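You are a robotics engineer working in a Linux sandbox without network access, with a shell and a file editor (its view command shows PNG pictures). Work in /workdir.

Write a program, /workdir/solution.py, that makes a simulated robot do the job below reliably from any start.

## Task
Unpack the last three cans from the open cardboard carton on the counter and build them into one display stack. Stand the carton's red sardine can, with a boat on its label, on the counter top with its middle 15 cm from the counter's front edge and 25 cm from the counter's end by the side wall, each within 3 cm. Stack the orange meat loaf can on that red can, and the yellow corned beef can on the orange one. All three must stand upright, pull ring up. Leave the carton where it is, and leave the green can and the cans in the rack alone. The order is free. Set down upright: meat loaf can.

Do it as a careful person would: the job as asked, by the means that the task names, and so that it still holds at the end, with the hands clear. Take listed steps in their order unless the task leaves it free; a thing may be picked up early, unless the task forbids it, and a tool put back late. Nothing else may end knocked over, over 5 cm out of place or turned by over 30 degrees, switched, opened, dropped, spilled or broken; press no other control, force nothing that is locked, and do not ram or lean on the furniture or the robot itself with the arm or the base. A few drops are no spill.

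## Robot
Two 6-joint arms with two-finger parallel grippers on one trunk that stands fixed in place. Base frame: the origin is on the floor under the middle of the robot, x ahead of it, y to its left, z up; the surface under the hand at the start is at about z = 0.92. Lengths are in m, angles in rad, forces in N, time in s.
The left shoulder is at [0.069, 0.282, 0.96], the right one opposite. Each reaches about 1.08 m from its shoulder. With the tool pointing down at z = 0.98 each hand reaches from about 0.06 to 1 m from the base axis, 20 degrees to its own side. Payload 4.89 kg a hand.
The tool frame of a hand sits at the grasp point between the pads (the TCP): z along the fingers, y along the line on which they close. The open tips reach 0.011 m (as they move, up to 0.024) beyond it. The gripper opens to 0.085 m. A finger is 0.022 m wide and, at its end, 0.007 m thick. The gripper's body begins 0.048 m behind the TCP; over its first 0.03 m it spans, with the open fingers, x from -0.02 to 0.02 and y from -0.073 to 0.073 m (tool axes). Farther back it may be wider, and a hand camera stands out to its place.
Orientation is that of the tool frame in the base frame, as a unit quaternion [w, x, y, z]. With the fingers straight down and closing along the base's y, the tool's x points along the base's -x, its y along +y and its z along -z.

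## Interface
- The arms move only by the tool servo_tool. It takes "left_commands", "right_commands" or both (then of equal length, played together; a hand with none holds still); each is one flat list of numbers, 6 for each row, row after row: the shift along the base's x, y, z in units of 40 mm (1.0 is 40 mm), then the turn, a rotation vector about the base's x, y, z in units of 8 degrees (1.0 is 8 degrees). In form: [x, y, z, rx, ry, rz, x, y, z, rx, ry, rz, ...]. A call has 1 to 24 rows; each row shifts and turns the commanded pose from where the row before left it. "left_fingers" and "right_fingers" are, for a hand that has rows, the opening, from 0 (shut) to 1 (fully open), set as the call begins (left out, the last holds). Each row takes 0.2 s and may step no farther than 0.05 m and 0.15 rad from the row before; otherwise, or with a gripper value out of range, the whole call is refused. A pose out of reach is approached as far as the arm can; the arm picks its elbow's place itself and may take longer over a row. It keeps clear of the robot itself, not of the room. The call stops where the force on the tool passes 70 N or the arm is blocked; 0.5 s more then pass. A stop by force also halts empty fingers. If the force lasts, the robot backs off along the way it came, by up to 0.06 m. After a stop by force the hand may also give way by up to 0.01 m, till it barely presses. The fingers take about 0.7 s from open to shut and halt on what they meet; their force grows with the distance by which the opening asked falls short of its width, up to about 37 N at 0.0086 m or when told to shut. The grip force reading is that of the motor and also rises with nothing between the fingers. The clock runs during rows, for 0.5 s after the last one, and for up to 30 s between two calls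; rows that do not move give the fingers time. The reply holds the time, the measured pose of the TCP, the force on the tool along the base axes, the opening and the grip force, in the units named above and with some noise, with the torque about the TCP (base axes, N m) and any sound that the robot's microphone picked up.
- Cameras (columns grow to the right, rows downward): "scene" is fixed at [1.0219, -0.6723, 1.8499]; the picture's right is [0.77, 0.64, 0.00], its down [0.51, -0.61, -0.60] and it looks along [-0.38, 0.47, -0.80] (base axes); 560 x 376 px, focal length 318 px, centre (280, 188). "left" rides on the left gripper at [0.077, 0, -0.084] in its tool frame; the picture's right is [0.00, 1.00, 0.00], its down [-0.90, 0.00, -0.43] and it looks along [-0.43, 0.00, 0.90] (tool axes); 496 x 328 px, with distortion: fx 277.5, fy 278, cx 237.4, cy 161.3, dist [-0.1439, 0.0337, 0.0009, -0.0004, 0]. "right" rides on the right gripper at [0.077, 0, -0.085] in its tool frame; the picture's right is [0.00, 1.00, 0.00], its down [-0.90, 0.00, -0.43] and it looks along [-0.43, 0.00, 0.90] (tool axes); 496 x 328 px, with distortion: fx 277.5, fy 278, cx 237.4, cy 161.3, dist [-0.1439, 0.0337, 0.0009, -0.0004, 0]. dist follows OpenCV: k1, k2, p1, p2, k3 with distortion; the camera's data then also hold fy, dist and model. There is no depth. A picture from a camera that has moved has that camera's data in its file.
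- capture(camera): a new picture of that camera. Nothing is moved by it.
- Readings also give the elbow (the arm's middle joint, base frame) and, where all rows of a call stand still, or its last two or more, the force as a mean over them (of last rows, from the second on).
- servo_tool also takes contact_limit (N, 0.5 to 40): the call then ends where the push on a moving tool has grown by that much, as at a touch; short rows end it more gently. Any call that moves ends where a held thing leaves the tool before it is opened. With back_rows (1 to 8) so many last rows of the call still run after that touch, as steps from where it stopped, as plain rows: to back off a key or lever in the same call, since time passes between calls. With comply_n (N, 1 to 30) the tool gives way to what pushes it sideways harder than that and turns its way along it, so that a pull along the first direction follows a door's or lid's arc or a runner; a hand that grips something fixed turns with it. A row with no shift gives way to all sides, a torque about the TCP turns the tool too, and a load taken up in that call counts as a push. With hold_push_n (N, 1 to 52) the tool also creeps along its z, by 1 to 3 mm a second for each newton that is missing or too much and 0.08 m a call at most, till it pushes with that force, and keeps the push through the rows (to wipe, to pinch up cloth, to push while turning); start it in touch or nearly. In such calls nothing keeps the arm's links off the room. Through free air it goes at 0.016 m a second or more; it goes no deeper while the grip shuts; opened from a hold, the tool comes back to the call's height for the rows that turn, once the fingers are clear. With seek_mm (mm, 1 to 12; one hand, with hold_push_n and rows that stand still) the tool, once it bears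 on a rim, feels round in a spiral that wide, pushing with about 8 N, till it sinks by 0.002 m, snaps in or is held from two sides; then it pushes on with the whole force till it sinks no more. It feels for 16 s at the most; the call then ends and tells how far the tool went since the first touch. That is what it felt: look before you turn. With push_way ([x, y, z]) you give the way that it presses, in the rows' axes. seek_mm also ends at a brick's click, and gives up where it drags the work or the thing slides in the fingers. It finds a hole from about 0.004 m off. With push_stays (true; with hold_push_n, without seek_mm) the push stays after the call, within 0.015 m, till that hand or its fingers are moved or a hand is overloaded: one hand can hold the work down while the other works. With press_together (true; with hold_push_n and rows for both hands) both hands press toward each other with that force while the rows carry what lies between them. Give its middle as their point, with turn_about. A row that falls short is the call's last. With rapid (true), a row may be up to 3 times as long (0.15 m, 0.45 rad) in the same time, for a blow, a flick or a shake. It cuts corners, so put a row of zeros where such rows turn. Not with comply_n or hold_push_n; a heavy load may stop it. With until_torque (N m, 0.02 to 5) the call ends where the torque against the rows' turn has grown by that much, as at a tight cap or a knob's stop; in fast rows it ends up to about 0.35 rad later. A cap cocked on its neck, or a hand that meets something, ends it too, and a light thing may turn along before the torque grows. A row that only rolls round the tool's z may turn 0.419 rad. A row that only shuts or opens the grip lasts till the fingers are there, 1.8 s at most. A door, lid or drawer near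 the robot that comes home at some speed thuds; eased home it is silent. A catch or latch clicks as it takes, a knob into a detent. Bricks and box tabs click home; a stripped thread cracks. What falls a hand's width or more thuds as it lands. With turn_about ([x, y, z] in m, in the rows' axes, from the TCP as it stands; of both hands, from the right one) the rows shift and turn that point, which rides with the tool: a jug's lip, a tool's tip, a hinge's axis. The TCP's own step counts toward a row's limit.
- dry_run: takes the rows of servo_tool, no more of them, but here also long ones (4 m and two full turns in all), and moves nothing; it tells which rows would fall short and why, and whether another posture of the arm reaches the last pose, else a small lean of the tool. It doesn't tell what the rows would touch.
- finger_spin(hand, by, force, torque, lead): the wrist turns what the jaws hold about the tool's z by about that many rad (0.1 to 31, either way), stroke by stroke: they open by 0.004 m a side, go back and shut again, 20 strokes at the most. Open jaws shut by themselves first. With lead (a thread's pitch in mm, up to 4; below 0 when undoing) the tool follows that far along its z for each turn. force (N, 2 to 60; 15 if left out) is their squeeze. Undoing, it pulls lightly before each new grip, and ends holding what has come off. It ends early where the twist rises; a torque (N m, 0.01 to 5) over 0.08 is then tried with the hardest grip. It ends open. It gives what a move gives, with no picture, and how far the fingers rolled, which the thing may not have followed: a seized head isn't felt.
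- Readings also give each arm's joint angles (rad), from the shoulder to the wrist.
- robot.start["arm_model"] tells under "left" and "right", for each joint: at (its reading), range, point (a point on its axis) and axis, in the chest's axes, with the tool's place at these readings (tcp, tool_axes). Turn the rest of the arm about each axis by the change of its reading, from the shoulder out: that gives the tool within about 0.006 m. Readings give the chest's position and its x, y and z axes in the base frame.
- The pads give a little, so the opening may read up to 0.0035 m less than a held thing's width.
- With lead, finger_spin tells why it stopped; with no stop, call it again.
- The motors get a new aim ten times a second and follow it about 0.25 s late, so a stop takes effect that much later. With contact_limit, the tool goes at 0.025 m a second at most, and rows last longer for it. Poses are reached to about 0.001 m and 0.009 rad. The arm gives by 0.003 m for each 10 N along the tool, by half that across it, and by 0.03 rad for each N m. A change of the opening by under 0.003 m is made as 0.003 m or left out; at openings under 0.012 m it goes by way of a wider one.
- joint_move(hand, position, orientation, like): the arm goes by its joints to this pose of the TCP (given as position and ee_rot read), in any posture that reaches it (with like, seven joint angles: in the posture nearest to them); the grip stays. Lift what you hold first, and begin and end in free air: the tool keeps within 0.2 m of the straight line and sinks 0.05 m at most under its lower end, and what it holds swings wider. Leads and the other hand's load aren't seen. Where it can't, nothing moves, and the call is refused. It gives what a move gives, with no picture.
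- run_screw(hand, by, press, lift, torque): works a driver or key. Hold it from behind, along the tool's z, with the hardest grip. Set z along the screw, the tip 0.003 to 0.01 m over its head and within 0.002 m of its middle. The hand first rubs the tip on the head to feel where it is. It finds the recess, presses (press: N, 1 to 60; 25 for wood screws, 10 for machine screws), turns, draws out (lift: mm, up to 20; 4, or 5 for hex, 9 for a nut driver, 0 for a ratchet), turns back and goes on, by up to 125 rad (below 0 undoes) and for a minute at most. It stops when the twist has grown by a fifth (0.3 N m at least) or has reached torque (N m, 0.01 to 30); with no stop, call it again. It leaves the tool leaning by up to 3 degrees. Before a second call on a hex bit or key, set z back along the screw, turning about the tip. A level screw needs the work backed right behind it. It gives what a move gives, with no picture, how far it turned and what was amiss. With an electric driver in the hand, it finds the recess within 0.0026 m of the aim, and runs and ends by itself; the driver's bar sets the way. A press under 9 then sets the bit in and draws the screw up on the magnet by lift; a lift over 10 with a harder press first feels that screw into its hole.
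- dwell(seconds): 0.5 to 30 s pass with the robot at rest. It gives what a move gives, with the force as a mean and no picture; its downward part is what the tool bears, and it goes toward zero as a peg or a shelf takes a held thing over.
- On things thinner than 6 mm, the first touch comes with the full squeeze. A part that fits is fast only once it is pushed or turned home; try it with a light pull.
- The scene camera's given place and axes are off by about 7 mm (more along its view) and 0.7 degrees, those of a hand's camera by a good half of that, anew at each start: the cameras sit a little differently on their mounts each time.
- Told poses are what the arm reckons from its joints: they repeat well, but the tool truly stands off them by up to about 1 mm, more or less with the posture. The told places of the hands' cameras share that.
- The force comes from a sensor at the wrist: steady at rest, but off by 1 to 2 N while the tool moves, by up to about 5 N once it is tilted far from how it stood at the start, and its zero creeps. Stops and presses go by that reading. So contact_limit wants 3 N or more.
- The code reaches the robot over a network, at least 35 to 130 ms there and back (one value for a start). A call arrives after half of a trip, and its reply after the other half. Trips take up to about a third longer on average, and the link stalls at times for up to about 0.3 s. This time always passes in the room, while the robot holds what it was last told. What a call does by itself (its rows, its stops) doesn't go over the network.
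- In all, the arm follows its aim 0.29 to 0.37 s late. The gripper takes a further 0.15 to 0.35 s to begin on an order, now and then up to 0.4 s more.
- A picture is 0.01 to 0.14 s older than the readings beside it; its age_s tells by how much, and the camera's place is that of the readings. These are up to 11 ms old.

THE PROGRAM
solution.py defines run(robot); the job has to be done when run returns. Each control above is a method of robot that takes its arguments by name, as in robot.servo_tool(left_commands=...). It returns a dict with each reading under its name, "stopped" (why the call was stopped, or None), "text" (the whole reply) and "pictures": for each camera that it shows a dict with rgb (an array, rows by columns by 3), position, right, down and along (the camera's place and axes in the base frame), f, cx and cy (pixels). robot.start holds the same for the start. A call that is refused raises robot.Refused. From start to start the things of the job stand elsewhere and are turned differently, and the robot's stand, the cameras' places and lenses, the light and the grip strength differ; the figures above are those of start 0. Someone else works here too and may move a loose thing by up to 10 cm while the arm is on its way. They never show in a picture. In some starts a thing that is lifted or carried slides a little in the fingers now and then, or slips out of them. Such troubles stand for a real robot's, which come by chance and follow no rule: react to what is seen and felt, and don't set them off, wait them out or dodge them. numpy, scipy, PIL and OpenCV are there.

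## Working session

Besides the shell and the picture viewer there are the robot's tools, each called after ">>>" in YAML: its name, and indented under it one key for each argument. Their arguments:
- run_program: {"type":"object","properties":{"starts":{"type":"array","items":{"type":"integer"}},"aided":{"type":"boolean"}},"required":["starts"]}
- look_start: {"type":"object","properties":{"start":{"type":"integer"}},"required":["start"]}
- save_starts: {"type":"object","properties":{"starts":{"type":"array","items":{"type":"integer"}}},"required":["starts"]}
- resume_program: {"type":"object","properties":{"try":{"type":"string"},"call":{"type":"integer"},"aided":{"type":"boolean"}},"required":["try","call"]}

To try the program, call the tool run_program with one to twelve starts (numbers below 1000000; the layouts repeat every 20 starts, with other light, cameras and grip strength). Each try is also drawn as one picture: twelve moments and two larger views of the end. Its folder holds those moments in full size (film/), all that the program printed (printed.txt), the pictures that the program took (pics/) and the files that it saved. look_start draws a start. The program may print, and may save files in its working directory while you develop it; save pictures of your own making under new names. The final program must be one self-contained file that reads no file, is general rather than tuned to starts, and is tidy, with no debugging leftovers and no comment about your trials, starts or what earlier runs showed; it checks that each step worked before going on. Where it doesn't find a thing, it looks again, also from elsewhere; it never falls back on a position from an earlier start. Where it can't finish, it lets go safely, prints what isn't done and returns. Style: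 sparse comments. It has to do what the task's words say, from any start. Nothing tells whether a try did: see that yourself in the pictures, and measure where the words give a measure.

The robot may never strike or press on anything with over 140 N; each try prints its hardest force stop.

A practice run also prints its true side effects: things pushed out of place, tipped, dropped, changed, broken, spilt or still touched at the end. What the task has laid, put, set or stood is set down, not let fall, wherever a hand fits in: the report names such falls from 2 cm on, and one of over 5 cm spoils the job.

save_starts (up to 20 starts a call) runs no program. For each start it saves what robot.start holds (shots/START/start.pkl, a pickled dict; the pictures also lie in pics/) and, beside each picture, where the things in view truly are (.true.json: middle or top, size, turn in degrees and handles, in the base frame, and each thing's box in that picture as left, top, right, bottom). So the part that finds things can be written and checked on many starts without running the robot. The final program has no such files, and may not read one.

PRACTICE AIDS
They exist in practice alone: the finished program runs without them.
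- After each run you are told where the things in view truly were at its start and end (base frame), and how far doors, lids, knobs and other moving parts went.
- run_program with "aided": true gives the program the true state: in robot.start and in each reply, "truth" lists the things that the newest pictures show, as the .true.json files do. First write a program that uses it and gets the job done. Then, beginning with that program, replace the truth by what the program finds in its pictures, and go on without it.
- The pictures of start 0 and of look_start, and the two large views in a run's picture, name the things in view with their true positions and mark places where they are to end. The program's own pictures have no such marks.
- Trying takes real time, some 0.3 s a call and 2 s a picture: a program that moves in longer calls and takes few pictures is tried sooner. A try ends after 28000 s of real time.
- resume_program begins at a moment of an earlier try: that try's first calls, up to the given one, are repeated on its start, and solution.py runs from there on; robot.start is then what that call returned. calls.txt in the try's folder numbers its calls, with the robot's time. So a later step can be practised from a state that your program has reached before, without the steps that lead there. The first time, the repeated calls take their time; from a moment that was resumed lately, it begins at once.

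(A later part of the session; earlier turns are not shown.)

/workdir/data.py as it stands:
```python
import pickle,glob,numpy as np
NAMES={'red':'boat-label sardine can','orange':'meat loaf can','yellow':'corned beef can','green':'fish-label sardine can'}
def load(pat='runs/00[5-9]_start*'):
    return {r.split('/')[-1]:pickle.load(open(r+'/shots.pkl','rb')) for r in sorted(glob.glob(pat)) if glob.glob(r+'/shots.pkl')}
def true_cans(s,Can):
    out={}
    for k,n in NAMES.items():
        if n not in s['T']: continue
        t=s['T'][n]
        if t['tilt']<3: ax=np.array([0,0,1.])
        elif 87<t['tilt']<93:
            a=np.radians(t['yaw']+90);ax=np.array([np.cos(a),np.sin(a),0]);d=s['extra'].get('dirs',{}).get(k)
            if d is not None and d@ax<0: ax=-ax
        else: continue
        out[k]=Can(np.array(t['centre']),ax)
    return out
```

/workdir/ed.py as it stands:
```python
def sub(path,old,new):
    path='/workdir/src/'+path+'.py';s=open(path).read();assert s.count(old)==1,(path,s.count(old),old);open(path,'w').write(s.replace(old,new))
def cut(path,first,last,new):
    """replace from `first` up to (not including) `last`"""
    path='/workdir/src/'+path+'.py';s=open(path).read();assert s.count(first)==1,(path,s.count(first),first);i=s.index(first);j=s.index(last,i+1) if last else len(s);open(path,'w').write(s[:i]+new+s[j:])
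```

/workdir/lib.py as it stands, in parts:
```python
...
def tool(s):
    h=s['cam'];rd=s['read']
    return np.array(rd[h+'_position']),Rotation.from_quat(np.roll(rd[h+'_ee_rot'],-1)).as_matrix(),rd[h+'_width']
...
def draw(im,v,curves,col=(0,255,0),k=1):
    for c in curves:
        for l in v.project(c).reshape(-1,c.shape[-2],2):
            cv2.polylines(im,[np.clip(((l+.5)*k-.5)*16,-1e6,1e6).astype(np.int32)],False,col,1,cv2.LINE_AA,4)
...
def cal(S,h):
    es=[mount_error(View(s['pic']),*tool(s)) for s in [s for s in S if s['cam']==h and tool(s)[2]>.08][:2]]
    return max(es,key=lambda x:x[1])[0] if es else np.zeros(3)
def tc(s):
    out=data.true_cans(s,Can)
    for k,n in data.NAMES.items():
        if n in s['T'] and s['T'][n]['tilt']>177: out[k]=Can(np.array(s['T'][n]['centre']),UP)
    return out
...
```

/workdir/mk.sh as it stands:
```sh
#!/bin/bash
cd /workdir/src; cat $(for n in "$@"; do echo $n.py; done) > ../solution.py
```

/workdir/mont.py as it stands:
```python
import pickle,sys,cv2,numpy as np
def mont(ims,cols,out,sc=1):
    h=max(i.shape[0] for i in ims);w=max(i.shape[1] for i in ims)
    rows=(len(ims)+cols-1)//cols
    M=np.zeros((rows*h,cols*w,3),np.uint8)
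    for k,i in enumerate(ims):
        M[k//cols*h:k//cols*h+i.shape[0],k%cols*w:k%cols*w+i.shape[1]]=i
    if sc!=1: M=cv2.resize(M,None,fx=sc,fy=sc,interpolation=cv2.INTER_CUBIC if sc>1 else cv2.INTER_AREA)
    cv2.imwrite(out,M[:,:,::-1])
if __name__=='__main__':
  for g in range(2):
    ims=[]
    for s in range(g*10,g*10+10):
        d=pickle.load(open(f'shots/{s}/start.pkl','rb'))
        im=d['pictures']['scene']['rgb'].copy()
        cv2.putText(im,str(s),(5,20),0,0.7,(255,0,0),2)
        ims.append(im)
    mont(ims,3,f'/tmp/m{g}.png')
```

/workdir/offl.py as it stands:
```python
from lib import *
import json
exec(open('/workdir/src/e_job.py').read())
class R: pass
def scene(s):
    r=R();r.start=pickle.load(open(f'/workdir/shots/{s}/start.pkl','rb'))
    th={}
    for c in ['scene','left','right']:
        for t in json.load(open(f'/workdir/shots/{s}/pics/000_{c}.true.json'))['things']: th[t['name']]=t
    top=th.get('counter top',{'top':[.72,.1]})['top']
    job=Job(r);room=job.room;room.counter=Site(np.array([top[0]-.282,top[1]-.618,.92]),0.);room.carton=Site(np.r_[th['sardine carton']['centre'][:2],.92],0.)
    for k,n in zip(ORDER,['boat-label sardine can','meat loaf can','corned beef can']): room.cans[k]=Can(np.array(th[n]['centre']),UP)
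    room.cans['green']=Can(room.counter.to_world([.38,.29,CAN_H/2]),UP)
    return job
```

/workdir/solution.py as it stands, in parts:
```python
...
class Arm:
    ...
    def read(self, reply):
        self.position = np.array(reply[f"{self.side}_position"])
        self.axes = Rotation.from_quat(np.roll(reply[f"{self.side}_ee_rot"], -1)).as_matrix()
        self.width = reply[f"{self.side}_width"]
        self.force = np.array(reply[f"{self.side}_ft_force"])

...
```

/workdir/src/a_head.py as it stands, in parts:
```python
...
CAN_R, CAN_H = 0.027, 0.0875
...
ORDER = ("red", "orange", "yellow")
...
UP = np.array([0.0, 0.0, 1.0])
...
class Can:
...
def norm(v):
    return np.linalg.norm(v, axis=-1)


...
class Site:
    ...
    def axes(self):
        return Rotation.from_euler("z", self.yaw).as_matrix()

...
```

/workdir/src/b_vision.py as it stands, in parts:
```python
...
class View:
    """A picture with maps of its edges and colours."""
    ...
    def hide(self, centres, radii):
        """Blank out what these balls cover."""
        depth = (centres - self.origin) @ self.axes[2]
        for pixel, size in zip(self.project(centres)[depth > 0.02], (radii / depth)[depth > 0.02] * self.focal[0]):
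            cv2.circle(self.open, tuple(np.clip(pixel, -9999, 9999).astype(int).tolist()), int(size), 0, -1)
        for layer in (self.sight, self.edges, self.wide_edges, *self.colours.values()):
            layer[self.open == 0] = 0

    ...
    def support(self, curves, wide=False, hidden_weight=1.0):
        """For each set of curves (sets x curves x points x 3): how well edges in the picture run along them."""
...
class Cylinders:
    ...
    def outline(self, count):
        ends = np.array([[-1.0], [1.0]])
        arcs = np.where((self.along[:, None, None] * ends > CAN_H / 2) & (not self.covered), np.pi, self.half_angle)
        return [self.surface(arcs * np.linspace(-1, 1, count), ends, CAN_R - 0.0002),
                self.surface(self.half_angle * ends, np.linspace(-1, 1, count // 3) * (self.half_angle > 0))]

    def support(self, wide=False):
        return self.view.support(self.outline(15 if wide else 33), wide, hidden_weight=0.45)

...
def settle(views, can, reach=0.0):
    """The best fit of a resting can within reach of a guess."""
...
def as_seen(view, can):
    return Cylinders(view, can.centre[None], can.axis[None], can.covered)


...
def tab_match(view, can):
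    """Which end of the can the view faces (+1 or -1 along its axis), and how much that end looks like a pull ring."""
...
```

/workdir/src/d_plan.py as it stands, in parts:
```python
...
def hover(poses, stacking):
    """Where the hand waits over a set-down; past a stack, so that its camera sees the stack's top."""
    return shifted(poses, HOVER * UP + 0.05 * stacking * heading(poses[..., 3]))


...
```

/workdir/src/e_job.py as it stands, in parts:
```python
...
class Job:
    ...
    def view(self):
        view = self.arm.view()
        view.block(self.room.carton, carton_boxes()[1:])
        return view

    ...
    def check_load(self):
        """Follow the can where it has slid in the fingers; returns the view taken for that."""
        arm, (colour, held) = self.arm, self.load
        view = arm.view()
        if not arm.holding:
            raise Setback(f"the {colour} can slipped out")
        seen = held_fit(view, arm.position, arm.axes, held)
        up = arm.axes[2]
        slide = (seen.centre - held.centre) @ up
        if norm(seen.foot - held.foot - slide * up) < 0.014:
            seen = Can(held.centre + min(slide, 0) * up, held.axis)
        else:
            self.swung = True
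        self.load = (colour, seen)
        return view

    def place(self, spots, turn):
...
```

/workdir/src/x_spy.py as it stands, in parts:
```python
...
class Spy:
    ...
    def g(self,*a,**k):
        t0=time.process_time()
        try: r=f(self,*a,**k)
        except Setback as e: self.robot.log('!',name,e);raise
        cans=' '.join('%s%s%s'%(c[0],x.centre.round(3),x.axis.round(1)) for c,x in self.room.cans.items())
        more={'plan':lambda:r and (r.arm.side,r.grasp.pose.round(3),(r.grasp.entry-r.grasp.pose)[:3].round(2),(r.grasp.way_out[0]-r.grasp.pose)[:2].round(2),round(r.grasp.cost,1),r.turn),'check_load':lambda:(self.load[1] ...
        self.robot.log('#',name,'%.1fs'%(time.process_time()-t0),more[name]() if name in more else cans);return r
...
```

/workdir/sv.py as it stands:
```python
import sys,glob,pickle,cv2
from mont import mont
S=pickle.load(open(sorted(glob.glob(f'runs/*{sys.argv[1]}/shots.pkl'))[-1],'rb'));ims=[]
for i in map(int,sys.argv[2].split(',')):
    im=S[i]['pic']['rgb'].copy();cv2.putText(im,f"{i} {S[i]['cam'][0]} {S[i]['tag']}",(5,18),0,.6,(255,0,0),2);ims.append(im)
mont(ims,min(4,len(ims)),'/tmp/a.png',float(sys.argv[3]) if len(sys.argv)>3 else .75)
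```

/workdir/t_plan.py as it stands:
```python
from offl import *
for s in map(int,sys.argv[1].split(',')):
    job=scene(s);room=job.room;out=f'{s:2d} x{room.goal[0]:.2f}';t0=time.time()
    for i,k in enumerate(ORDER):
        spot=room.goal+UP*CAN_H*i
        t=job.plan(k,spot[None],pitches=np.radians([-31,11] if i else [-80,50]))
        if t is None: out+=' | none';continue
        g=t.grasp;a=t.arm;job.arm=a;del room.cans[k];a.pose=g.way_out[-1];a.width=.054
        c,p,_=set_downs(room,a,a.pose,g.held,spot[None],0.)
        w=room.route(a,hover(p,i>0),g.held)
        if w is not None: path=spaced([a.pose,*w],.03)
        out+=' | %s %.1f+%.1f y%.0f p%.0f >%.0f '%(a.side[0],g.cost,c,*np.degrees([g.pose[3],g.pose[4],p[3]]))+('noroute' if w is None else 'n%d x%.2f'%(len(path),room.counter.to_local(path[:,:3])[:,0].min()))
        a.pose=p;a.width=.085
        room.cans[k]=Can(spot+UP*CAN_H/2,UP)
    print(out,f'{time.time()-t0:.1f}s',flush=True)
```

```bash
cd /workdir && python lg.py 018_start56 214 250 f | cut -c1-200 | sed 's/ o\[[^]]*\][^ ]*//g; s/ r\[[^]]*\][^ ]*//g'; python - <<'EOF'
import pickle,numpy as np
S=pickle.load(open('runs/018_start56/shots.pkl','rb'))
for i in (11,12,13): print(i,S[i]['tag'],S[i]['cam'],S[i]['read']['right_joint angles'],S[i]['read']['right_position'])
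st=pickle.load(open('shots/0/start.pkl','rb'));print(np.round(st['arm_model']['right']['range'],2).tolist())
S=pickle.load(open('runs/011_start56/shots.pkl','rb'))
print([(i,s['T']['sardine carton left flap']['centre'][:2]) for i,s in enumerate(S[:16])])
EOF
```

```text
 r 216.5 24 [.636 -.134 1.16] F [.1,-.3,.4] w .085 
 r 218.1 5 [.663 -.12 1.068] F [.3,-.2,1.0] w .085 
 r 223.8 24 [.504 -.028 1.073] F [.4,-.2,.6] w .085 
 r 225.5 5 [.486 -.018 1.069] F [.0,-.2,.1] w .085 
# confirm .0s [.575,-.070,.947],[-.87,.5,0.],[.57,.131,.65,.489] s12 
# find_ring .6s y[.576 -.07 .947][-.9 .5 0.] s12 TRUE y[.574,-.07,.947]/90
# plan 3.5s 'right',[.563,-.063,.947,2.622,-1.047],[-.05,.03,.04],[0.,0.],1.0,.0 s12 
 r 234.8 24 [.507 -.03 1.038] F [-.3,.7,.0] w .085 
 r 236.1 6 [.509 -.032 .997] F [.1,.0,-.3] w .085 
 r 236.9 4 [.509 -.032 .997] F [-.2,.3,-.4] w .085 
! pick the arm fell short
# recover .0s y[.576 -.07 .947][-.9 .5 0.] s12 
 r 244.4 24 [.379 -.438 1.249] F [.1,.3,.0] w .085 
 l 247.5 12 [.696 .31 1.214] F [.1,-.5,-.1] w .085 
11 find_ring right [0.199, 0.508, 0.0, 1.089, 1.401, 1.403, -2.438] [0.6628, -0.1205, 1.0683]
12 find_ring right [0.621, 0.173, 0.0, 1.62, 1.901, 1.801, 1.127] [0.486, -0.0184, 1.0692]
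13 survey/work left [-0.492, -0.424, 0.0, 1.62, 1.196, 1.569, -0.49] [0.379, -0.4384, 1.2488]
[[-2.97, 2.97], [-1.66, 1.95], [0.0, 0.0], [0.03, 2.86], [-1.15, 4.76], [-2.97, 2.97], [-3.05, 3.05]]
[(0, [0.67, 0.343]), (1, [0.67, 0.343]), (2, [0.67, 0.343]), (3, [0.67, 0.343]), (4, [0.67, 0.343]), (5, [0.67, 0.343]), (6, [0.67, 0.343]), (7, [0.67, 0.343]), (8, [0.67, 0.343]), (9, [0.67, 0.343]), (10, [0.67, 0.343]), (11, [0.67, 0.343]), (12, [0.67, 0.343]), (13, [0.699, 0.383]), (14, [0.699, 0.383]), (15, [0.699, 0.383])]
```

>>> run_program:
  starts: [220,221,222,223,227,231]
  aided: true

```text
start 220: the program ran to its end; ended at 243 s after 110 calls; force stops 0; side effects: none; picture: runs/019_start220/film.png
truly, at the start (base frame, m): boat-label sardine can middle [0.708, 0.075, 0.968], turned -90.0 degrees; counter top top [0.72, 0.15, 0.92], turned -90.0 degrees; meat loaf can middle [0.648, 0.15, 0.968], turned -90.0 degrees; corned beef can middle [0.708, 0.225, 0.968], turned -90.0 degrees; sardine carton front flap middle [0.566, 0.15, 0.983], turned to 248.0 degrees (shut 0.0, open 252.0); sardine carton left flap middle [0.678, 0.32, 1.017], turned to 186.0 degrees (shut 0.0, open 194.0); sardine carton middle [0.678, 0.15, 0.97], turned -90.0 degrees; sardine carton right flap middle [0.678, -0.021, 1.017], turned to 186.0 degrees (shut 0.0, open 194.0); sardine carton back flap middle [0.818, 0.15, 1.016], turned to 192.1 degrees (shut 0.0, open 196.0); card drawer middle [0.598, 0.432, 0.848], slid to 0.0 (shut 0.0, open 0.28)
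truly, at the end (base frame, m): boat-label sardine can middle [0.589, -0.213, 0.964], turned -157.0 degrees; counter top top [0.72, 0.15, 0.92], turned -90.0 degrees; meat loaf can middle [0.59, -0.214, 1.051], turned -70.0 degrees; corned beef can middle [0.589, -0.214, 1.139], turned -60.0 degrees; sardine carton left flap middle [0.679, 0.32, 1.017], turned to 186.1 degrees (shut 0.0, open 194.0); sardine carton front flap middle [0.567, 0.15, 0.983], turned to 248.0 degrees (shut 0.0, open 252.0)
truly, parts that move: sardine carton front flap turns from 0 (shut) to 252 (open) degrees: 248 at the start, 248 to 248 on the way, 248 at the end; sardine carton left flap turns from 0 (shut) to 194 (open) degrees: 186 at the start, 186 to 186.1 on the way, 186.1 at the end; sardine carton right flap turns from 0 (shut) to 194 (open) degrees: 186 at the start, 186 to 186.1 on the way, 186.1 at the end; sardine carton back flap turns from 0 (shut) to 196 (open) degrees: 192.1 at the start, 192.1 to 192.2 on the way, 192.2 at the end; card drawer slides from 0 (shut) to 280 (open) mm: 0 at the start, 0 to 0 on the way, 0 at the end; cloth drawer slides from 0 (shut) to 280 (open) mm: 0 at the start, 0 to 0 on the way, 0 at the end
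laid red [ 0.031 -0.063  0.031] 90 45.9
The three cans are stacked.
t 242.6 shots 32

start 221: the program ran to its end; ended at 308 s after 146 calls; force stops 0; side effects: none; picture: runs/019_start221/film.png
truly, at the start (base frame, m): boat-label sardine can middle [0.65, 0.093, 0.968], turned -90.0 degrees; counter top top [0.67, 0.15, 0.92], turned -90.0 degrees; meat loaf can middle [0.59, 0.168, 0.968], turned -90.0 degrees; corned beef can middle [0.65, 0.243, 0.968], turned -90.0 degrees; sardine carton right flap middle [0.62, -0.003, 1.017], turned to 186.0 degrees (shut 0.0, open 194.0); sardine carton front flap middle [0.508, 0.168, 0.983], turned to 248.0 degrees (shut 0.0, open 252.0); cloth drawer middle [0.548, -0.141, 0.848], slid to 0.0 (shut 0.0, open 0.28); sardine carton left flap middle [0.62, 0.338, 1.017], turned to 186.0 degrees (shut 0.0, open 194.0); sardine carton middle [0.62, 0.168, 0.97], turned -90.0 degrees; fish-label sardine can middle [0.77, -0.162, 0.964], turned -90.0 degrees; sardine carton back flap middle [0.76, 0.168, 1.016], turned to 192.1 degrees (shut 0.0, open 196.0)
truly, at the end (base frame, m): boat-label sardine can middle [0.54, -0.213, 0.964], turned -110.0 degrees; counter top top [0.67, 0.15, 0.92], turned -90.0 degrees; meat loaf can middle [0.539, -0.213, 1.051], turned 20.0 degrees; corned beef can middle [0.543, -0.213, 1.139], turned -70.0 degrees; sardine carton left flap middle [0.62, 0.338, 1.017], turned to 186.1 degrees (shut 0.0, open 194.0); sardine carton front flap middle [0.509, 0.168, 0.983], turned to 248.0 degrees (shut 0.0, open 252.0)
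truly, parts that move: sardine carton right flap turns from 0 (shut) to 194 (open) degrees: 186 at the start, 186 to 188.9 on the way, 188.9 at the end; sardine carton front flap turns from 0 (shut) to 252 (open) degrees: 248 at the start, 248 to 248 on the way, 248 at the end; cloth drawer slides from 0 (shut) to 280 (open) mm: 0 at the start, 0 to 0 on the way, 0 at the end; sardine carton left flap turns from 0 (shut) to 194 (open) degrees: 186 at the start, 186 to 186.1 on the way, 186.1 at the end; sardine carton back flap turns from 0 (shut) to 196 (open) degrees: 192.1 at the start, 192.1 to 192.2 on the way, 192.2 at the end; card drawer slides from 0 (shut) to 280 (open) mm: 0 at the start, 0 to 0 on the way, 0 at the end
laid orange [ 0.006 -0.01   0.031] 90 42.0
The three cans are stacked.
t 307.9 shots 43

start 222: the program ran to its end; ended at 262 s after 123 calls; force stops 0; side effects: none; picture: runs/019_start222/film.png
truly, at the start (base frame, m): boat-label sardine can middle [0.7, 0.084, 0.968], turned -90.0 degrees; counter top top [0.72, 0.15, 0.92], turned -90.0 degrees; meat loaf can middle [0.64, 0.159, 0.968], turned -90.0 degrees; corned beef can middle [0.7, 0.234, 0.968], turned -90.0 degrees; sardine carton left flap middle [0.67, 0.329, 1.017], turned to 186.0 degrees (shut 0.0, open 194.0); sardine carton front flap middle [0.558, 0.159, 0.983], turned to 248.0 degrees (shut 0.0, open 252.0); sardine carton middle [0.67, 0.159, 0.97], turned -90.0 degrees; sardine carton back flap middle [0.81, 0.159, 1.016], turned to 192.1 degrees (shut 0.0, open 196.0); card drawer middle [0.598, 0.432, 0.848], slid to 0.0 (shut 0.0, open 0.28); sardine carton right flap middle [0.67, -0.012, 1.017], turned to 186.0 degrees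 (shut 0.0, open 194.0)
truly, at the end (base frame, m): boat-label sardine can middle [0.591, -0.216, 0.964], turned -110.0 degrees; counter top top [0.72, 0.15, 0.92], turned -90.0 degrees; meat loaf can middle [0.593, -0.215, 1.051], turned -70.0 degrees; corned beef can middle [0.595, -0.217, 1.139], turned 74.0 degrees; sardine carton left flap middle [0.67, 0.329, 1.017], turned to 186.1 degrees (shut 0.0, open 194.0); sardine carton front flap middle [0.559, 0.159, 0.983], turned to 248.0 degrees (shut 0.0, open 252.0)
truly, parts that move: sardine carton left flap turns from 0 (shut) to 194 (open) degrees: 186 at the start, 186 to 186.1 on the way, 186.1 at the end; sardine carton front flap turns from 0 (shut) to 252 (open) degrees: 248 at the start, 248 to 248 on the way, 248 at the end; sardine carton back flap turns from 0 (shut) to 196 (open) degrees: 192.1 at the start, 192.1 to 192.2 on the way, 192.2 at the end; card drawer slides from 0 (shut) to 280 (open) mm: 0 at the start, 0 to 0 on the way, 0 at the end; sardine carton right flap turns from 0 (shut) to 194 (open) degrees: 186 at the start, 186 to 186.1 on the way, 186.1 at the end; cloth drawer slides from 0 (shut) to 280 (open) mm: 0 at the start, 0 to 0 on the way, 0 at the end
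laid yellow [0.025 0.068 0.031] 90 43.3
The three cans are stacked.
t 262.2 shots 36

start 223: the program ran to its end; ended at 495 s after 223 calls; force stops 0; side effects: none; picture: runs/019_start223/film.png
truly, at the start (base frame, m): boat-label sardine can middle [0.7, 0.143, 0.968], turned -90.0 degrees; counter top top [0.72, 0.2, 0.92], turned -90.0 degrees; meat loaf can middle [0.64, 0.218, 0.968], turned -90.0 degrees; corned beef can middle [0.7, 0.293, 0.968], turned -90.0 degrees; sardine carton right flap middle [0.67, 0.047, 1.017], turned to 186.0 degrees (shut 0.0, open 194.0); sardine carton front flap middle [0.558, 0.218, 0.983], turned to 248.0 degrees (shut 0.0, open 252.0); sardine carton left flap middle [0.67, 0.388, 1.017], turned to 186.0 degrees (shut 0.0, open 194.0); sardine carton middle [0.67, 0.218, 0.97], turned -90.0 degrees; cloth drawer middle [0.598, -0.091, 0.848], slid to 0.0 (shut 0.0, open 0.28); sardine carton back flap middle [0.81, 0.218, 1.016], turned to 192.1 degrees (shut 0.0, open 196.0); fish-label sardine can middle [0.82, -0.112, 0.964], turned -90.0 degrees
truly, at the end (base frame, m): boat-label sardine can middle [0.592, -0.17, 0.964], turned -90.0 degrees; counter top top [0.72, 0.2, 0.92], turned -90.0 degrees; meat loaf can middle [0.592, -0.169, 1.051], turned -161.0 degrees; corned beef can middle [0.593, -0.169, 1.139], turned -94.0 degrees; sardine carton left flap middle [0.67, 0.388, 1.017], turned to 186.1 degrees (shut 0.0, open 194.0); sardine carton front flap middle [0.558, 0.218, 0.983], turned to 248.1 degrees (shut 0.0, open 252.0)
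truly, parts that move: sardine carton right flap turns from 0 (shut) to 194 (open) degrees: 186 at the start, 186 to 186.1 on the way, 186.1 at the end; sardine carton front flap turns from 0 (shut) to 252 (open) degrees: 248 at the start, 248 to 248.1 on the way, 248.1 at the end; sardine carton left flap turns from 0 (shut) to 194 (open) degrees: 186 at the start, 186 to 186.1 on the way, 186.1 at the end; cloth drawer slides from 0 (shut) to 280 (open) mm: 0 at the start, 0 to 0 on the way, 0 at the end; sardine carton back flap turns from 0 (shut) to 196 (open) degrees: 192.1 at the start, 192.1 to 192.2 on the way, 192.2 at the end; card drawer slides from 0 (shut) to 280 (open) mm: 0 at the start, 0 to 0 on the way, 0 at the end
laid orange [-0.044 -0.023  0.031] 90 44.3
Setback: stopped in row 6 (left hand): the held thing left the tool.
Setback: stopped in row 6 (right hand): the held thing left the tool.
Setback: stopped in row 6 (right hand): the held thing left the tool.
The three cans are stacked.
t 494.9 shots 61

start 227: the program ran to its end; ended at 496 s after 234 calls; force stops 0; side effects: none; picture: runs/019_start227/film.png
truly, at the start (base frame, m): boat-label sardine can middle [0.75, 0.097, 0.968], turned -90.0 degrees; counter top top [0.77, 0.15, 0.92], turned -90.0 degrees; meat loaf can middle [0.69, 0.172, 0.968], turned -90.0 degrees; corned beef can middle [0.75, 0.247, 0.968], turned -90.0 degrees; sardine carton front flap middle [0.608, 0.172, 0.983], turned to 248.0 degrees (shut 0.0, open 252.0); sardine carton right flap middle [0.72, 0.001, 1.017], turned to 186.0 degrees (shut 0.0, open 194.0)
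truly, at the end (base frame, m): boat-label sardine can middle [0.641, -0.217, 0.964], turned -118.0 degrees; counter top top [0.77, 0.15, 0.92], turned -90.0 degrees; meat loaf can middle [0.641, -0.217, 1.051], turned -1.0 degrees; corned beef can middle [0.643, -0.218, 1.139], turned -67.0 degrees; sardine carton left flap middle [0.72, 0.342, 1.017], turned to 186.1 degrees (shut 0.0, open 194.0); sardine carton front flap middle [0.609, 0.171, 0.983], turned to 248.0 degrees (shut 0.0, open 252.0)
truly, parts that move: sardine carton front flap turns from 0 (shut) to 252 (open) degrees: 248 at the start, 248 to 248 on the way, 248 at the end; sardine carton right flap turns from 0 (shut) to 194 (open) degrees: 186 at the start, 186 to 186.1 on the way, 186.1 at the end; sardine carton left flap turns from 0 (shut) to 194 (open) degrees: 186 at the start, 186 to 186.1 on the way, 186.1 at the end; sardine carton back flap turns from 0 (shut) to 196 (open) degrees: 192.1 at the start, 192.1 to 192.2 on the way, 192.2 at the end; card drawer slides from 0 (shut) to 280 (open) mm: 0 at the start, 0 to 0 on the way, 0 at the end; cloth drawer slides from 0 (shut) to 280 (open) mm: 0 at the start, 0 to 0 on the way, 0 at the end
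laid red [ 0.023 -0.072  0.031] 90 39.1
Setback: stopped in row 5 (right hand): the held thing left the tool.
Setback: a can is not where it should be.
Setback: stopped in row 6 (right hand): the held thing left the tool.
The three cans are stacked.
t 495.6 shots 68

start 231: the program ran to its end; ended at 223 s after 104 calls; force stops 0; side effects: none; picture: runs/019_start231/film.png
truly, at the start (base frame, m): boat-label sardine can middle [0.65, 0.096, 0.968], turned -90.0 degrees; counter top top [0.67, 0.15, 0.92], turned -90.0 degrees; meat loaf can middle [0.59, 0.171, 0.968], turned -90.0 degrees; corned beef can middle [0.65, 0.246, 0.968], turned -90.0 degrees; sardine carton left flap middle [0.62, 0.341, 1.017], turned to 186.0 degrees (shut 0.0, open 194.0); sardine carton front flap middle [0.508, 0.171, 0.983], turned to 248.0 degrees (shut 0.0, open 252.0); sardine carton middle [0.62, 0.171, 0.97], turned -90.0 degrees; sardine carton back flap middle [0.76, 0.171, 1.016], turned to 192.1 degrees (shut 0.0, open 196.0); card drawer middle [0.548, 0.432, 0.848], slid to 0.0 (shut 0.0, open 0.28); sardine carton right flap middle [0.62, 0.0, 1.017], turned to 186.0 degrees (shut 0.0, open 194.0)
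truly, at the end (base frame, m): boat-label sardine can middle [0.54, -0.22, 0.964], turned -110.0 degrees; counter top top [0.67, 0.15, 0.92], turned -90.0 degrees; meat loaf can middle [0.541, -0.221, 1.051], turned 76.0 degrees; corned beef can middle [0.542, -0.222, 1.139], turned -60.0 degrees; sardine carton left flap middle [0.62, 0.341, 1.017], turned to 186.1 degrees (shut 0.0, open 194.0); sardine carton front flap middle [0.509, 0.171, 0.983], turned to 248.0 degrees (shut 0.0, open 252.0)
truly, parts that move: sardine carton left flap turns from 0 (shut) to 194 (open) degrees: 186 at the start, 186 to 186.1 on the way, 186.1 at the end; sardine carton front flap turns from 0 (shut) to 252 (open) degrees: 248 at the start, 248 to 248 on the way, 248 at the end; sardine carton back flap turns from 0 (shut) to 196 (open) degrees: 192.1 at the start, 192.1 to 192.1 on the way, 192.1 at the end; card drawer slides from 0 (shut) to 280 (open) mm: 0 at the start, 0 to 0 on the way, 0 at the end; sardine carton right flap turns from 0 (shut) to 194 (open) degrees: 186 at the start, 186 to 186.1 on the way, 186.1 at the end; cloth drawer slides from 0 (shut) to 280 (open) mm: 0 at the start, 0 to 0 on the way, 0 at the end
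laid orange [-0.039 -0.002  0.031] 90 42.5
The three cans are stacked.
t 222.7 shots 30
```

```bash
cd /workdir && for r in runs/01[4-9]_*; do echo -n "$(basename $r) "; grep "^   [lr]" $r/log.txt | tail -1 | grep -o "\]/[0-9]*" | tr -d ']\n'; echo -n "; "; done; echo; for s in 223 227; do echo == $s; python lg.py 019_start$s 46 999 | grep -v "survey" | sed 's/ F \[[^]]*\]//; s/^# find_ring.*TRUE/ring TRUE/' | cut -c1-140; done
```

```text
014_start10 /0/0/0; 015_start56 /0/0/0; 016_start9 /0/0/0; 017_start200 /0/0/0; 017_start201 /0/0/0; 017_start202 /0/0/0; 017_start203 /0/0/0; 017_start204 /0/0/0; 017_start205 /0/0/0; 017_start206 /0/0/0; 017_start207 /0/0/0; 017_start208 /0/0/0; 017_start209 /0/0/0; 017_start210 /0/0/0; 017_start211 /0/0/0; 018_start56 /0/0/0; 019_start220 /0/0/0; 019_start221 /0/0/0; 019_start222 /0/0/0; 019_start223 /0/0/0; 019_start227 /0/0/0; 019_start231 /0/0/0; 
== 223
# plan .7s 'left',[.702,.142,.996,2.094,-.524],[0.,0.,.07],[0.,0.],.4,.0 s9 
 l 71.4 8 [.702 .143 1.12] w .018 STOP6 held r[.698,.139,.968]/0
# plan 1.3s 'left',[.699,.139,.991,2.094,-.262],[0.,0.,.07],[0.,0.],.2,.0 s12 
 l 114.3 24 [.592 -.169 .988] w .053 STOP19 force r[.591,-.17,.964]/0
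ring TRUE r[.591,-.17,.964]/0 o[.626,.194,.951]/90 y[.7,.293,.968]/0
# plan .6s None s18 
# plan .6s None s18 
 l 142.8 11 [.62 .203 1.] w .0 STOP7 force o[.627,.195,.95]/90
ring TRUE r[.591,-.17,.964]/0 o[.648,.197,.951]/90 y[.7,.293,.968]/0
# plan 2.8s None s23 
# plan 3.2s 'left',[.653,.169,.956,-1.437,0.],[0.,0.,.07],[0.,0.],1.1,-1.570 s23 
 l 209.9 24 [.642 -.095 .961] w .052 STOP14 force o[.67,-.091,.953]/81
ring TRUE r[.591,-.17,.964]/0 o[.674,-.09,.947]/90 y[.7,.293,.968]/0
# plan 3.1s 'right',[.666,-.091,.956,.189,.524],[-.03,-.01,.06],[0.,0.],1.3,.0 s28 
 r 254.8 24 [.678 -.097 .973] w .053 STOP16 force o[.673,-.091,.964]/0
# plan 1.7s 'right',[.673,-.091,.987,-.873,0.],[0.,0.,.07],[0.,0.],.1,.0 s32 
 r 275.7 6 [.672 -.091 1.052] w .042 STOP6 held r[.57,-.188,.964]/0 o[.656,-.144,.948]/88
# plan 1.7s 'left',[.571,-.188,.987,1.571,-.262],[0.,0.,.07],[0.,0.],.2,.0 s36 
 l 320.8 24 [.593 -.168 .987] w .053 STOP18 force r[.592,-.17,.964]/0
ring TRUE r[.592,-.17,.964]/0 o[.719,-.185,.947]/90 y[.7,.293,.968]/0
# plan 2.1s 'right',[.717,-.187,.951,-2.197,-.785],[0.,0.,.07],[0.,0.],1.1,.0 s42 
 r 366.9 24 [.712 -.179 .969] w .053 STOP16 force o[.712,-.184,.964]/0
# plan 1.4s 'right',[.711,-.185,.987,-1.571,0.],[0.,0.,.07],[0.,0.],.1,.0 s46 
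 r 397.0 24 [.593 -.17 1.075] w .053 STOP17 force o[.592,-.169,1.051]/0
# plan .6s 'right',[.701,.294,.991,-2.094,-.524],[0.,0.,.07],[-.02,0.],1.1,.0 s50 
 r 416.6 9 [.678 .292 1.108] w .015 STOP6 held y[.676,.294,.968]/0
# plan .9s 'left',[.677,.294,.991,1.571,-.524],[0.,0.,.07],[0.,0.],.5,.0 s54 
 l 471.9 24 [.594 -.167 1.161] w .053 STOP17 force o[.593,-.169,1.051]/0 y[.593,-.169,1.139]/0
== 227
ring TRUE r[.743,.103,.951]/90 o[.69,.172,.968]/0 y[.75,.247,.968]/0
# plan 1.2s None s11 
# plan 1.2s None s11 
# plan 1.4s 'left',[.74,.097,.961,-1.97,0.],[0.,0.,.07],[0.,0.],1.3,-1.570 s11 
 l 90.9 24 [.748 .478 .969] w .052 STOP13 force r[.751,.482,.947]/90
ring TRUE r[.751,.482,.947]/90 o[.69,.172,.968]/0 y[.75,.247,.968]/0
# plan 1.8s None s17 
# plan 1.8s None s17 
# plan 2.9s 'left',[.774,.509,.952,.886,0.],[0.,0.,.07],[0.,0.],1.1,1.570 s17 
 l 131.9 24 [.785 .527 .951] w .052 STOP16 force r[.752,.521,.947]/90
ring TRUE r[.752,.521,.947]/90 o[.69,.172,.968]/0 y[.75,.247,.968]/0
# plan 1.0s 'left',[.752,.52,.951,.178,.785],[-.05,-.01,.05],[0.,0.],1.1,.0 s22 
 l 167.2 24 [.642 -.213 .966] w .053 STOP17 force r[.641,-.218,.965]/2
# plan 1.4s 'right',[.691,.175,.991,3.142,-.524],[0.,0.,.07],[0.,0.],.4,.0 s26 
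 r 195.9 8 [.69 .171 1.106] w .033 STOP5 held o[.69,.17,.968]/0
# plan 1.3s 'left',[.691,.171,.991,.698,-.524],[0.,0.,.07],[0.,0.],.4,.0 s30 
! confirm a can is not where it should be
! place a can is not where it should be
 l 255.8 24 [.725 -.137 .991] w .053 STOP18 force o[.725,-.139,.964]/1
# plan 1.3s 'right',[.727,-.139,.987,0.,0.],[0.,0.,.07],[0.,0.],.1,.0 s41 
 r 298.9 6 [.726 -.139 1.053] w .037 STOP6 held o[.742,-.069,.947]/90
ring TRUE r[.641,-.217,.964]/0 o[.742,-.068,.947]/90 y[.75,.247,.968]/0
# plan 1.9s None s48 
# plan 2.8s 'right',[.735,-.096,.957,-1.81,-.087],[0.,0.,.07],[-.02,-.03],1.7,1.570 s48 
 r 378.1 24 [.773 -.146 .96] w .053 STOP17 force o[.74,-.14,.949]/92
ring TRUE r[.641,-.217,.964]/0 o[.739,-.14,.947]/90 y[.75,.247,.968]/0
# plan 3.2s 'right',[.739,-.139,.951,2.96,-.785],[0.,0.,.07],[0.,0.],1.6,.0 s53 
 r 415.4 24 [.748 -.152 1.01] w .053 STOP13 force o[.743,-.139,.965]/2
# plan 1.5s 'right',[.742,-.139,.987,1.396,0.],[0.,0.,.07],[0.,0.],.1,.0 s57 
 r 445.2 24 [.641 -.219 1.075] w .053 STOP16 force o[.641,-.217,1.051]/0
# plan .7s 'right',[.752,.247,.991,-2.094,-.524],[0.,0.,.07],[-.02,0.],1.3,.0 s61 
 r 479.6 24 [.644 -.218 1.169] w .053 STOP14 force y[.643,-.218,1.14]/2
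```

```bash
cd /workdir && python lg.py 019_start227 222 250 f | cut -c1-200 | sed 's/ y\[[^]]*\][^ ]*//g'; grep "shot 3[1-5]" runs/019_start227/log.txt; python sv.py 019_start227 23,24,25,33 .8
```

```text
 l 222.6 24 [.612 -.096 1.25] F [-.6,-.5,-.3] w .085 
 l 223.7 2 [.612 -.096 1.25] F [-.1,-.4,-.3] w .085 
# survey 2.5s r[.64 -.219 .964]^ o[.691 .171 .968]^ s30 TRUE r[.641,-.217,.964]/0 o[.69,.17,.968]/0
# plan 1.3s 'left',[.691,.171,.991,.698,-.524],[0.,0.,.07],[0.,0.],.4,.0 s30 
 l 230.6 20 [.693 .172 1.061] F [-.5,-1.8,1.5] w .085 
# confirm .0s [.690,.169,.967],[0.,0.,1.],[.76,.509] s31 
 l 232.3 1 [.693 .172 1.061] F [-.7,-1.8,1.5] w .066 
 l 236.6 18 [.692 .171 .992] F [-.9,-.9,2.5] w .066 
 l 238.8 1 [.692 .171 .992] F [-1.0,-1.7,2.1] w .053 o[.691,.169,.968]/0
 l 241.1 8 [.692 .171 1.127] F [-1.2,-.7,.0] w .053 o[.69,.169,1.103]/0
# check_load .1s [-.013,-0.,.022],-30.0 s32 
# pick .3s r[.64 -.219 .964]^ s32 
 l 245.2 16 [.642 -.167 1.118] F [-.7,-.7,-.4] w .053 o[.642,-.169,1.094]/0
# check_load .1s [-.013,-0.,.022],-30.0 s33 
! confirm a can is not where it should be
! place a can is not where it should be
 l 247.2 6 [.643 -.167 1.158] F [-1.3,-.3,-1.8] w .053 o[.642,-.169,1.134]/0
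# check_load .1s [-.013,-0.,.022],-30.0 s34 
 l 249.9 9 [.725 -.137 1.03] F [-1.1,-.7,-.6] w .053 o[.725,-.139,1.003]/0
# check_load .1s [-.016,-0.,.027],-30.0 s35 
   shot 31 pick
   shot 32 check_load/pick
   shot 33 check_load/place
   shot 34 check_load/recover
   shot 35 check_load/place
```

```bash
cd /workdir && cat > t_b.py <<'EOF'
from lib import *
S=pickle.load(open('runs/019_start227/shots.pkl','rb'))
s=S[33];P,A,w=tool(s);v=View(s['pic'],A@cal(S,s['cam']))
c=tc(s)['red'];f=settle([v],Can(np.array([.64,-.219,.9638]),UP),.016);print(f.centre-c.centre,support(v,f),support(v,c),support(v,settle([v],c,.002)))
im=cv2.resize(s['pic']['rgb'],None,fx=1.5,fy=1.5);im2=im.copy()
draw(im,v,as_seen(v,c).outline(33),(0,255,0),1.5);draw(im,v,as_seen(v,f).outline(33),(255,0,0),1.5)
mont([im2[100:400,220:520],im[100:400,220:520]],2,'/tmp/a.png',1.5)
EOF
python t_b.py
```

```text
[-0.0009  0.0021 -0.0002] 0.33546198478963585 0.23598054769892285 0.3333973465286357
```

View /tmp/a.png

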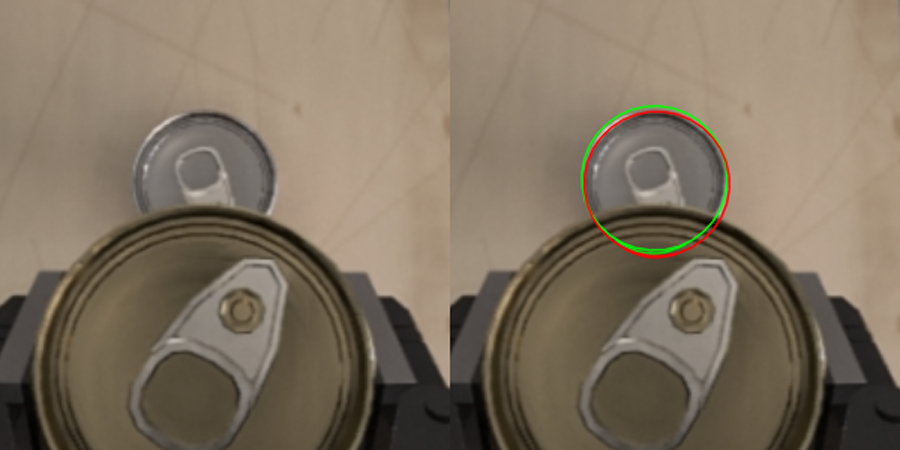

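```bash
cd /workdir && python - <<'EOF'
from ed import *
sub('e_job',"""        self.load = (colour, seen)
        return view""","""        self.load = (colour, seen)
        view.hide(arm.position + np.array([seen.foot, seen.centre, seen.top]) @ arm.axes.T, CAN_R)
        return view""")
sub('d_plan',"HOVER * UP + 0.05 * stacking","HOVER * UP + 0.06 * stacking")
EOF
cat > t_b.py <<'EOF'
from lib import *
import glob
R=[]
for f in sorted(glob.glob('runs/01[79]_*/shots.pkl')):
  S=pickle.load(open(f,'rb'));E={}
  for i,s in enumerate(S):
    if s['tag']!='check_load/place': continue
    P,A,w=tool(s)
    if P[2]<1.1 or w<.05: continue
    if s['cam'] not in E: E[s['cam']]=cal(S,s['cam'])
    T=tc(s);k=min(ORDER,key=lambda k:norm(T[k].centre-P));h=T[k];b=ORDER[ORDER.index(k)-1];c=T[b]
    if norm((c.centre-P)[:2])>.07: continue
    v=View(s['pic'],A@E[s['cam']]);g=settle([v],c,.016);s0=support(v,g)
    v.hide(np.array([h.foot,h.centre,h.top]),CAN_R);g2=settle([v],c,.016)
    R.append((s0,support(v,g2),norm((g.centre-c.centre)[:2])*1e3,norm((g2.centre-c.centre)[:2])*1e3,tab_match(v,g2)[1] or -1))
R=np.array(R);print(len(R));print(R[np.argsort(R[:,0])[:8]].round(2));print(np.percentile(R,[50,90,100],axis=0).round(2))
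EOF
python t_b.py; python t_plan.py 0,1,2,3,4,5,6,7,8,9,10,11,12,13,14,15,16,17,18,19 2>&1 | cut -c1-200 | tail -22
```

```text
37
[[ 0.33  0.49  2.54  1.89 -1.  ]
 [ 0.43  0.51  1.39  2.36  0.46]
 [ 0.59  0.57  1.5   1.5   0.44]
 [ 0.62  0.64  1.12  0.57  0.53]
 [ 0.62  0.64  2.02  2.04  0.52]
 [ 0.62  0.6   2.54  2.52  0.53]
 [ 0.64  0.64  0.09  0.    0.52]
 [ 0.64  0.64  0.61  0.61  0.47]]
[[0.68 0.67 1.25 1.28 0.48]
 [0.75 0.73 2.31 2.22 0.56]
 [0.8  0.8  3.33 3.33 0.58]]
 4 x0.54 | l 0.4+0.1 y120 p-20 >100 n14 x0.15 | l 0.2+0.0 y50 p-15 >50 n13 x0.19 | l 1.2+0.1 y110 p-20 >90 n15 x0.15 4.3s
 5 x0.59 | l 0.4+0.1 y120 p-20 >100 n13 x0.15 | r 0.2+0.0 y-0 p10 >0 n14 x0.21 | r 0.4+0.2 y-120 p-25 >-90 n19 x0.15 5.5s
 6 x0.59 | l 0.4+0.1 y120 p-20 >100 n14 x0.15 | l 0.3+0.1 y60 p-25 >80 n13 x0.16 | r 0.7+0.2 y-120 p-30 >-90 n20 x0.15 4.5s
 7 x0.64 | l 0.4+0.1 y120 p-20 >110 n14 x0.15 | l 0.4+0.2 y60 p-30 >90 n13 x0.15 | r 1.2+0.2 y-120 p-30 >-90 n19 x0.15 4.3s
 8 x0.59 | l 0.4+0.1 y120 p-20 >100 n14 x0.15 | l 0.3+0.1 y60 p-25 >80 n13 x0.16 | r 0.7+0.2 y-120 p-30 >-90 n19 x0.15 4.5s
 9 x0.59 | l 0.4+0.1 y120 p-20 >110 n13 x0.15 | l 0.4+0.0 y60 p-30 >60 n12 x0.18 | r 1.0+0.2 y-120 p-30 >-90 n19 x0.15 4.6s
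10 x0.54 | l 0.4+0.1 y120 p-20 >100 n14 x0.15 | r 0.1+0.0 y0 p0 >-0 n15 x0.20 | r 0.5+0.2 y-120 p-20 >-90 n19 x0.15 5.0s
11 x0.54 | l 0.4+0.1 y120 p-20 >100 n14 x0.15 | l 0.3+0.0 y60 p-30 >60 n13 x0.18 | r 0.7+0.2 y-120 p-25 >-90 n20 x0.15 4.6s
12 x0.59 | l 0.4+0.1 y120 p-20 >100 n14 x0.15 | l 0.3+0.1 y60 p-25 >80 n13 x0.16 | r 0.7+0.2 y-120 p-30 >-90 n20 x0.15 4.5s
13 x0.59 | l 0.4+0.1 y120 p-20 >100 n14 x0.15 | r 0.2+0.0 y0 p10 >-0 n15 x0.20 | r 0.4+0.2 y-120 p-25 >-90 n19 x0.15 5.3s
14 x0.59 | l 0.4+0.1 y120 p-20 >110 n14 x0.15 | l 0.4+0.0 y60 p-30 >60 n13 x0.18 | r 1.1+0.2 y-120 p-30 >-90 n19 x0.15 4.6s
15 x0.59 | l 0.4+0.1 y120 p-20 >100 n14 x0.15 | l 0.3+0.1 y60 p-25 >80 n13 x0.16 | r 0.7+0.2 y-120 p-30 >-90 n20 x0.15 4.3s
16 x0.59 | l 0.4+0.1 y120 p-20 >100 n14 x0.15 | l 0.3+0.1 y60 p-25 >80 n13 x0.16 | r 0.7+0.2 y-120 p-30 >-90 n20 x0.15 4.3s
17 x0.59 | l 0.4+0.1 y120 p-20 >100 n14 x0.15 | r 0.2+0.0 y0 p10 >0 n15 x0.20 | r 0.4+0.2 y-120 p-25 >-90 n19 x0.15 5.1s
18 x0.59 | l 0.4+0.1 y120 p-20 >110 n14 x0.15 | l 0.4+0.0 y60 p-30 >60 n13 x0.18 | r 1.1+0.2 y-120 p-30 >-90 n19 x0.15 4.5s
Traceback (most recent call last):
  File "/workdir/t_plan.py", line 3, in <module>
    job=scene(s);room=job.room;out=f'{s:2d} x{room.goal[0]:.2f}';t0=time.time()
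  File "/workdir/offl.py", line 11, in scene
    job=Job(r);room=job.room;room.counter=Site(np.array([top[0]-.282,top[1]-.618,.92]),0.);room.carton=Site(np.r_[th['sardine carton']['centre'][:2],.92],0.)
                                                                                                                  ~~^^^^^^^^^^^^^^^^^^
KeyError: 'sardine carton'
```

```bash
cd /workdir && ./mk.sh a_head b_vision c_arm d_plan e_job && awk 'length>120 {print FILENAME":"FNR": "length}' src/[a-e]_*.py | tr '\n' ' '; python -m pyflakes solution.py 2>&1 | head; python - <<'EOF'
import ast,re,collections
s=open('solution.py').read();t=ast.parse(s)
names=collections.Counter(re.findall(r'[A-Za-z_]\w*',s))
print('once:',[n.name for n in ast.walk(t) if isinstance(n,(ast.FunctionDef,ast.ClassDef)) and names[n.name]<2],[n for n,c in names.items() if n.isupper() and len(n)>2 and c<2])
attrs=collections.Counter((n.attr,type(n.ctx).__name__) for n in ast.walk(t) if isinstance(n,ast.Attribute))
print('write-only attrs:',[a for (a,c) in attrs if c=='Store' and (a,'Load') not in attrs])
for f in ast.walk(t):
    if isinstance(f,ast.FunctionDef):
        st={n.id for n in ast.walk(f) if isinstance(n,ast.Name) and isinstance(n.ctx,ast.Store)}|{a.arg for a in f.args.args}
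        ld={n.id for n in ast.walk(f) if isinstance(n,ast.Name) and isinstance(n.ctx,ast.Load)}
        u=st-ld-{'_','self'}
        if u: print(f.name,u)
print(len(s.split('\n')),sum(1 for f in ast.walk(t) if isinstance(f,(ast.FunctionDef,ast.ClassDef)) and ast.get_docstring(f)),sum(1 for f in ast.walk(t) if isinstance(f,(ast.FunctionDef,ast.ClassDef))))
EOF
awk 'length>120' src/[a-e]_*.py
```

```text
src/b_vision.py:171: 124 src/b_vision.py:214: 121 src/b_vision.py:292: 124 src/b_vision.py:313: 121 src/b_vision.py:386: 153 src/b_vision.py:390: 126 src/d_plan.py:70: 124 src/d_plan.py:91: 125 src/d_plan.py:109: 124 src/d_plan.py:208: 121 src/d_plan.py:222: 128 src/d_plan.py:232: 125 src/d_plan.py:273: 125 src/e_job.py:416: 122 
python3.13: No module named pyflakes
once: ['on_counter'] ['INTER_LINEAR', 'MORPH_CLOSE', 'CC_STAT_AREA']
write-only attrs: ['force']
1354 61 143
                        for layer, points, power in ((trim, strip, 1), (trim, last, 1), (bare, top, 2), (bare, beyond, 4))],
    site, quality = climb(lambda s: score(s, wide=False), max(fits, key=lambda fit: fit[1])[0], [0.001, 0.001, 0.005], 3)
        spots = room.counter.to_world(grid(np.arange(0, COUNTER_DEPTH, step), np.arange(0, COUNTER_LENGTH, step), [height]))
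    return norm((one.centre + reach * one.axis)[:, None] - (other.centre + reach * other.axis)).min() < 2 * CAN_R - 0.008
        return view.support([*cans.outline(25), groove], wide) - 1.5 * norm(tries[:, :2]) - 10 * np.abs(tries[:, :2] @ level) - 0.3 * np.abs(tries[:, 2])
    best, _ = max((climb(lambda t: score(t, False), seed, [0.001, 0.001, 0.03], 3) for seed in seeds), key=lambda fit: fit[1])
        gap = np.minimum((self.distance(hand, but) - balls[:, 3]).min(axis=-1), (self.distance(links) - radii).min(axis=-1))
            options += [[start, via[0], end], [start, via[1], end], [start, *via, end], [start, *via * [1, 1, 1, 1, 0], end]]
        spots = self.counter.to_world(grid(np.arange(0.13, 0.28, 0.02), np.arange(0.13, COUNTER_LENGTH - 0.1, 0.02), [0.0]))
        cost = costs[i] + 60 * max(0.034 - pad_contact(held), 0) + 15 * abs(held.centre @ np.cross(held.axis, [0, 1, 0]))
    options = grid(np.radians(np.arange(0, 360, 15)), np.radians([-85, -75, -60, -45, -30, 0]), [-0.03, -0.015, 0, 0.015, 0.03])
    return [(costs[i], shifted(poses[i], back[i]), poses[i], ROLL_STROKE * side) for i in np.flatnonzero(np.isfinite(costs))]
    cost += 1.5 * abs(np.sin(turn)) * (1 + (tool_axes(poses) @ held.axis)[:, 0])  # a pull ring is best left facing the robot
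    print("Not done:", ", ".join(f"the {colour} can is not in the stack" for colour in ORDER[level:]) or "the last check")
```

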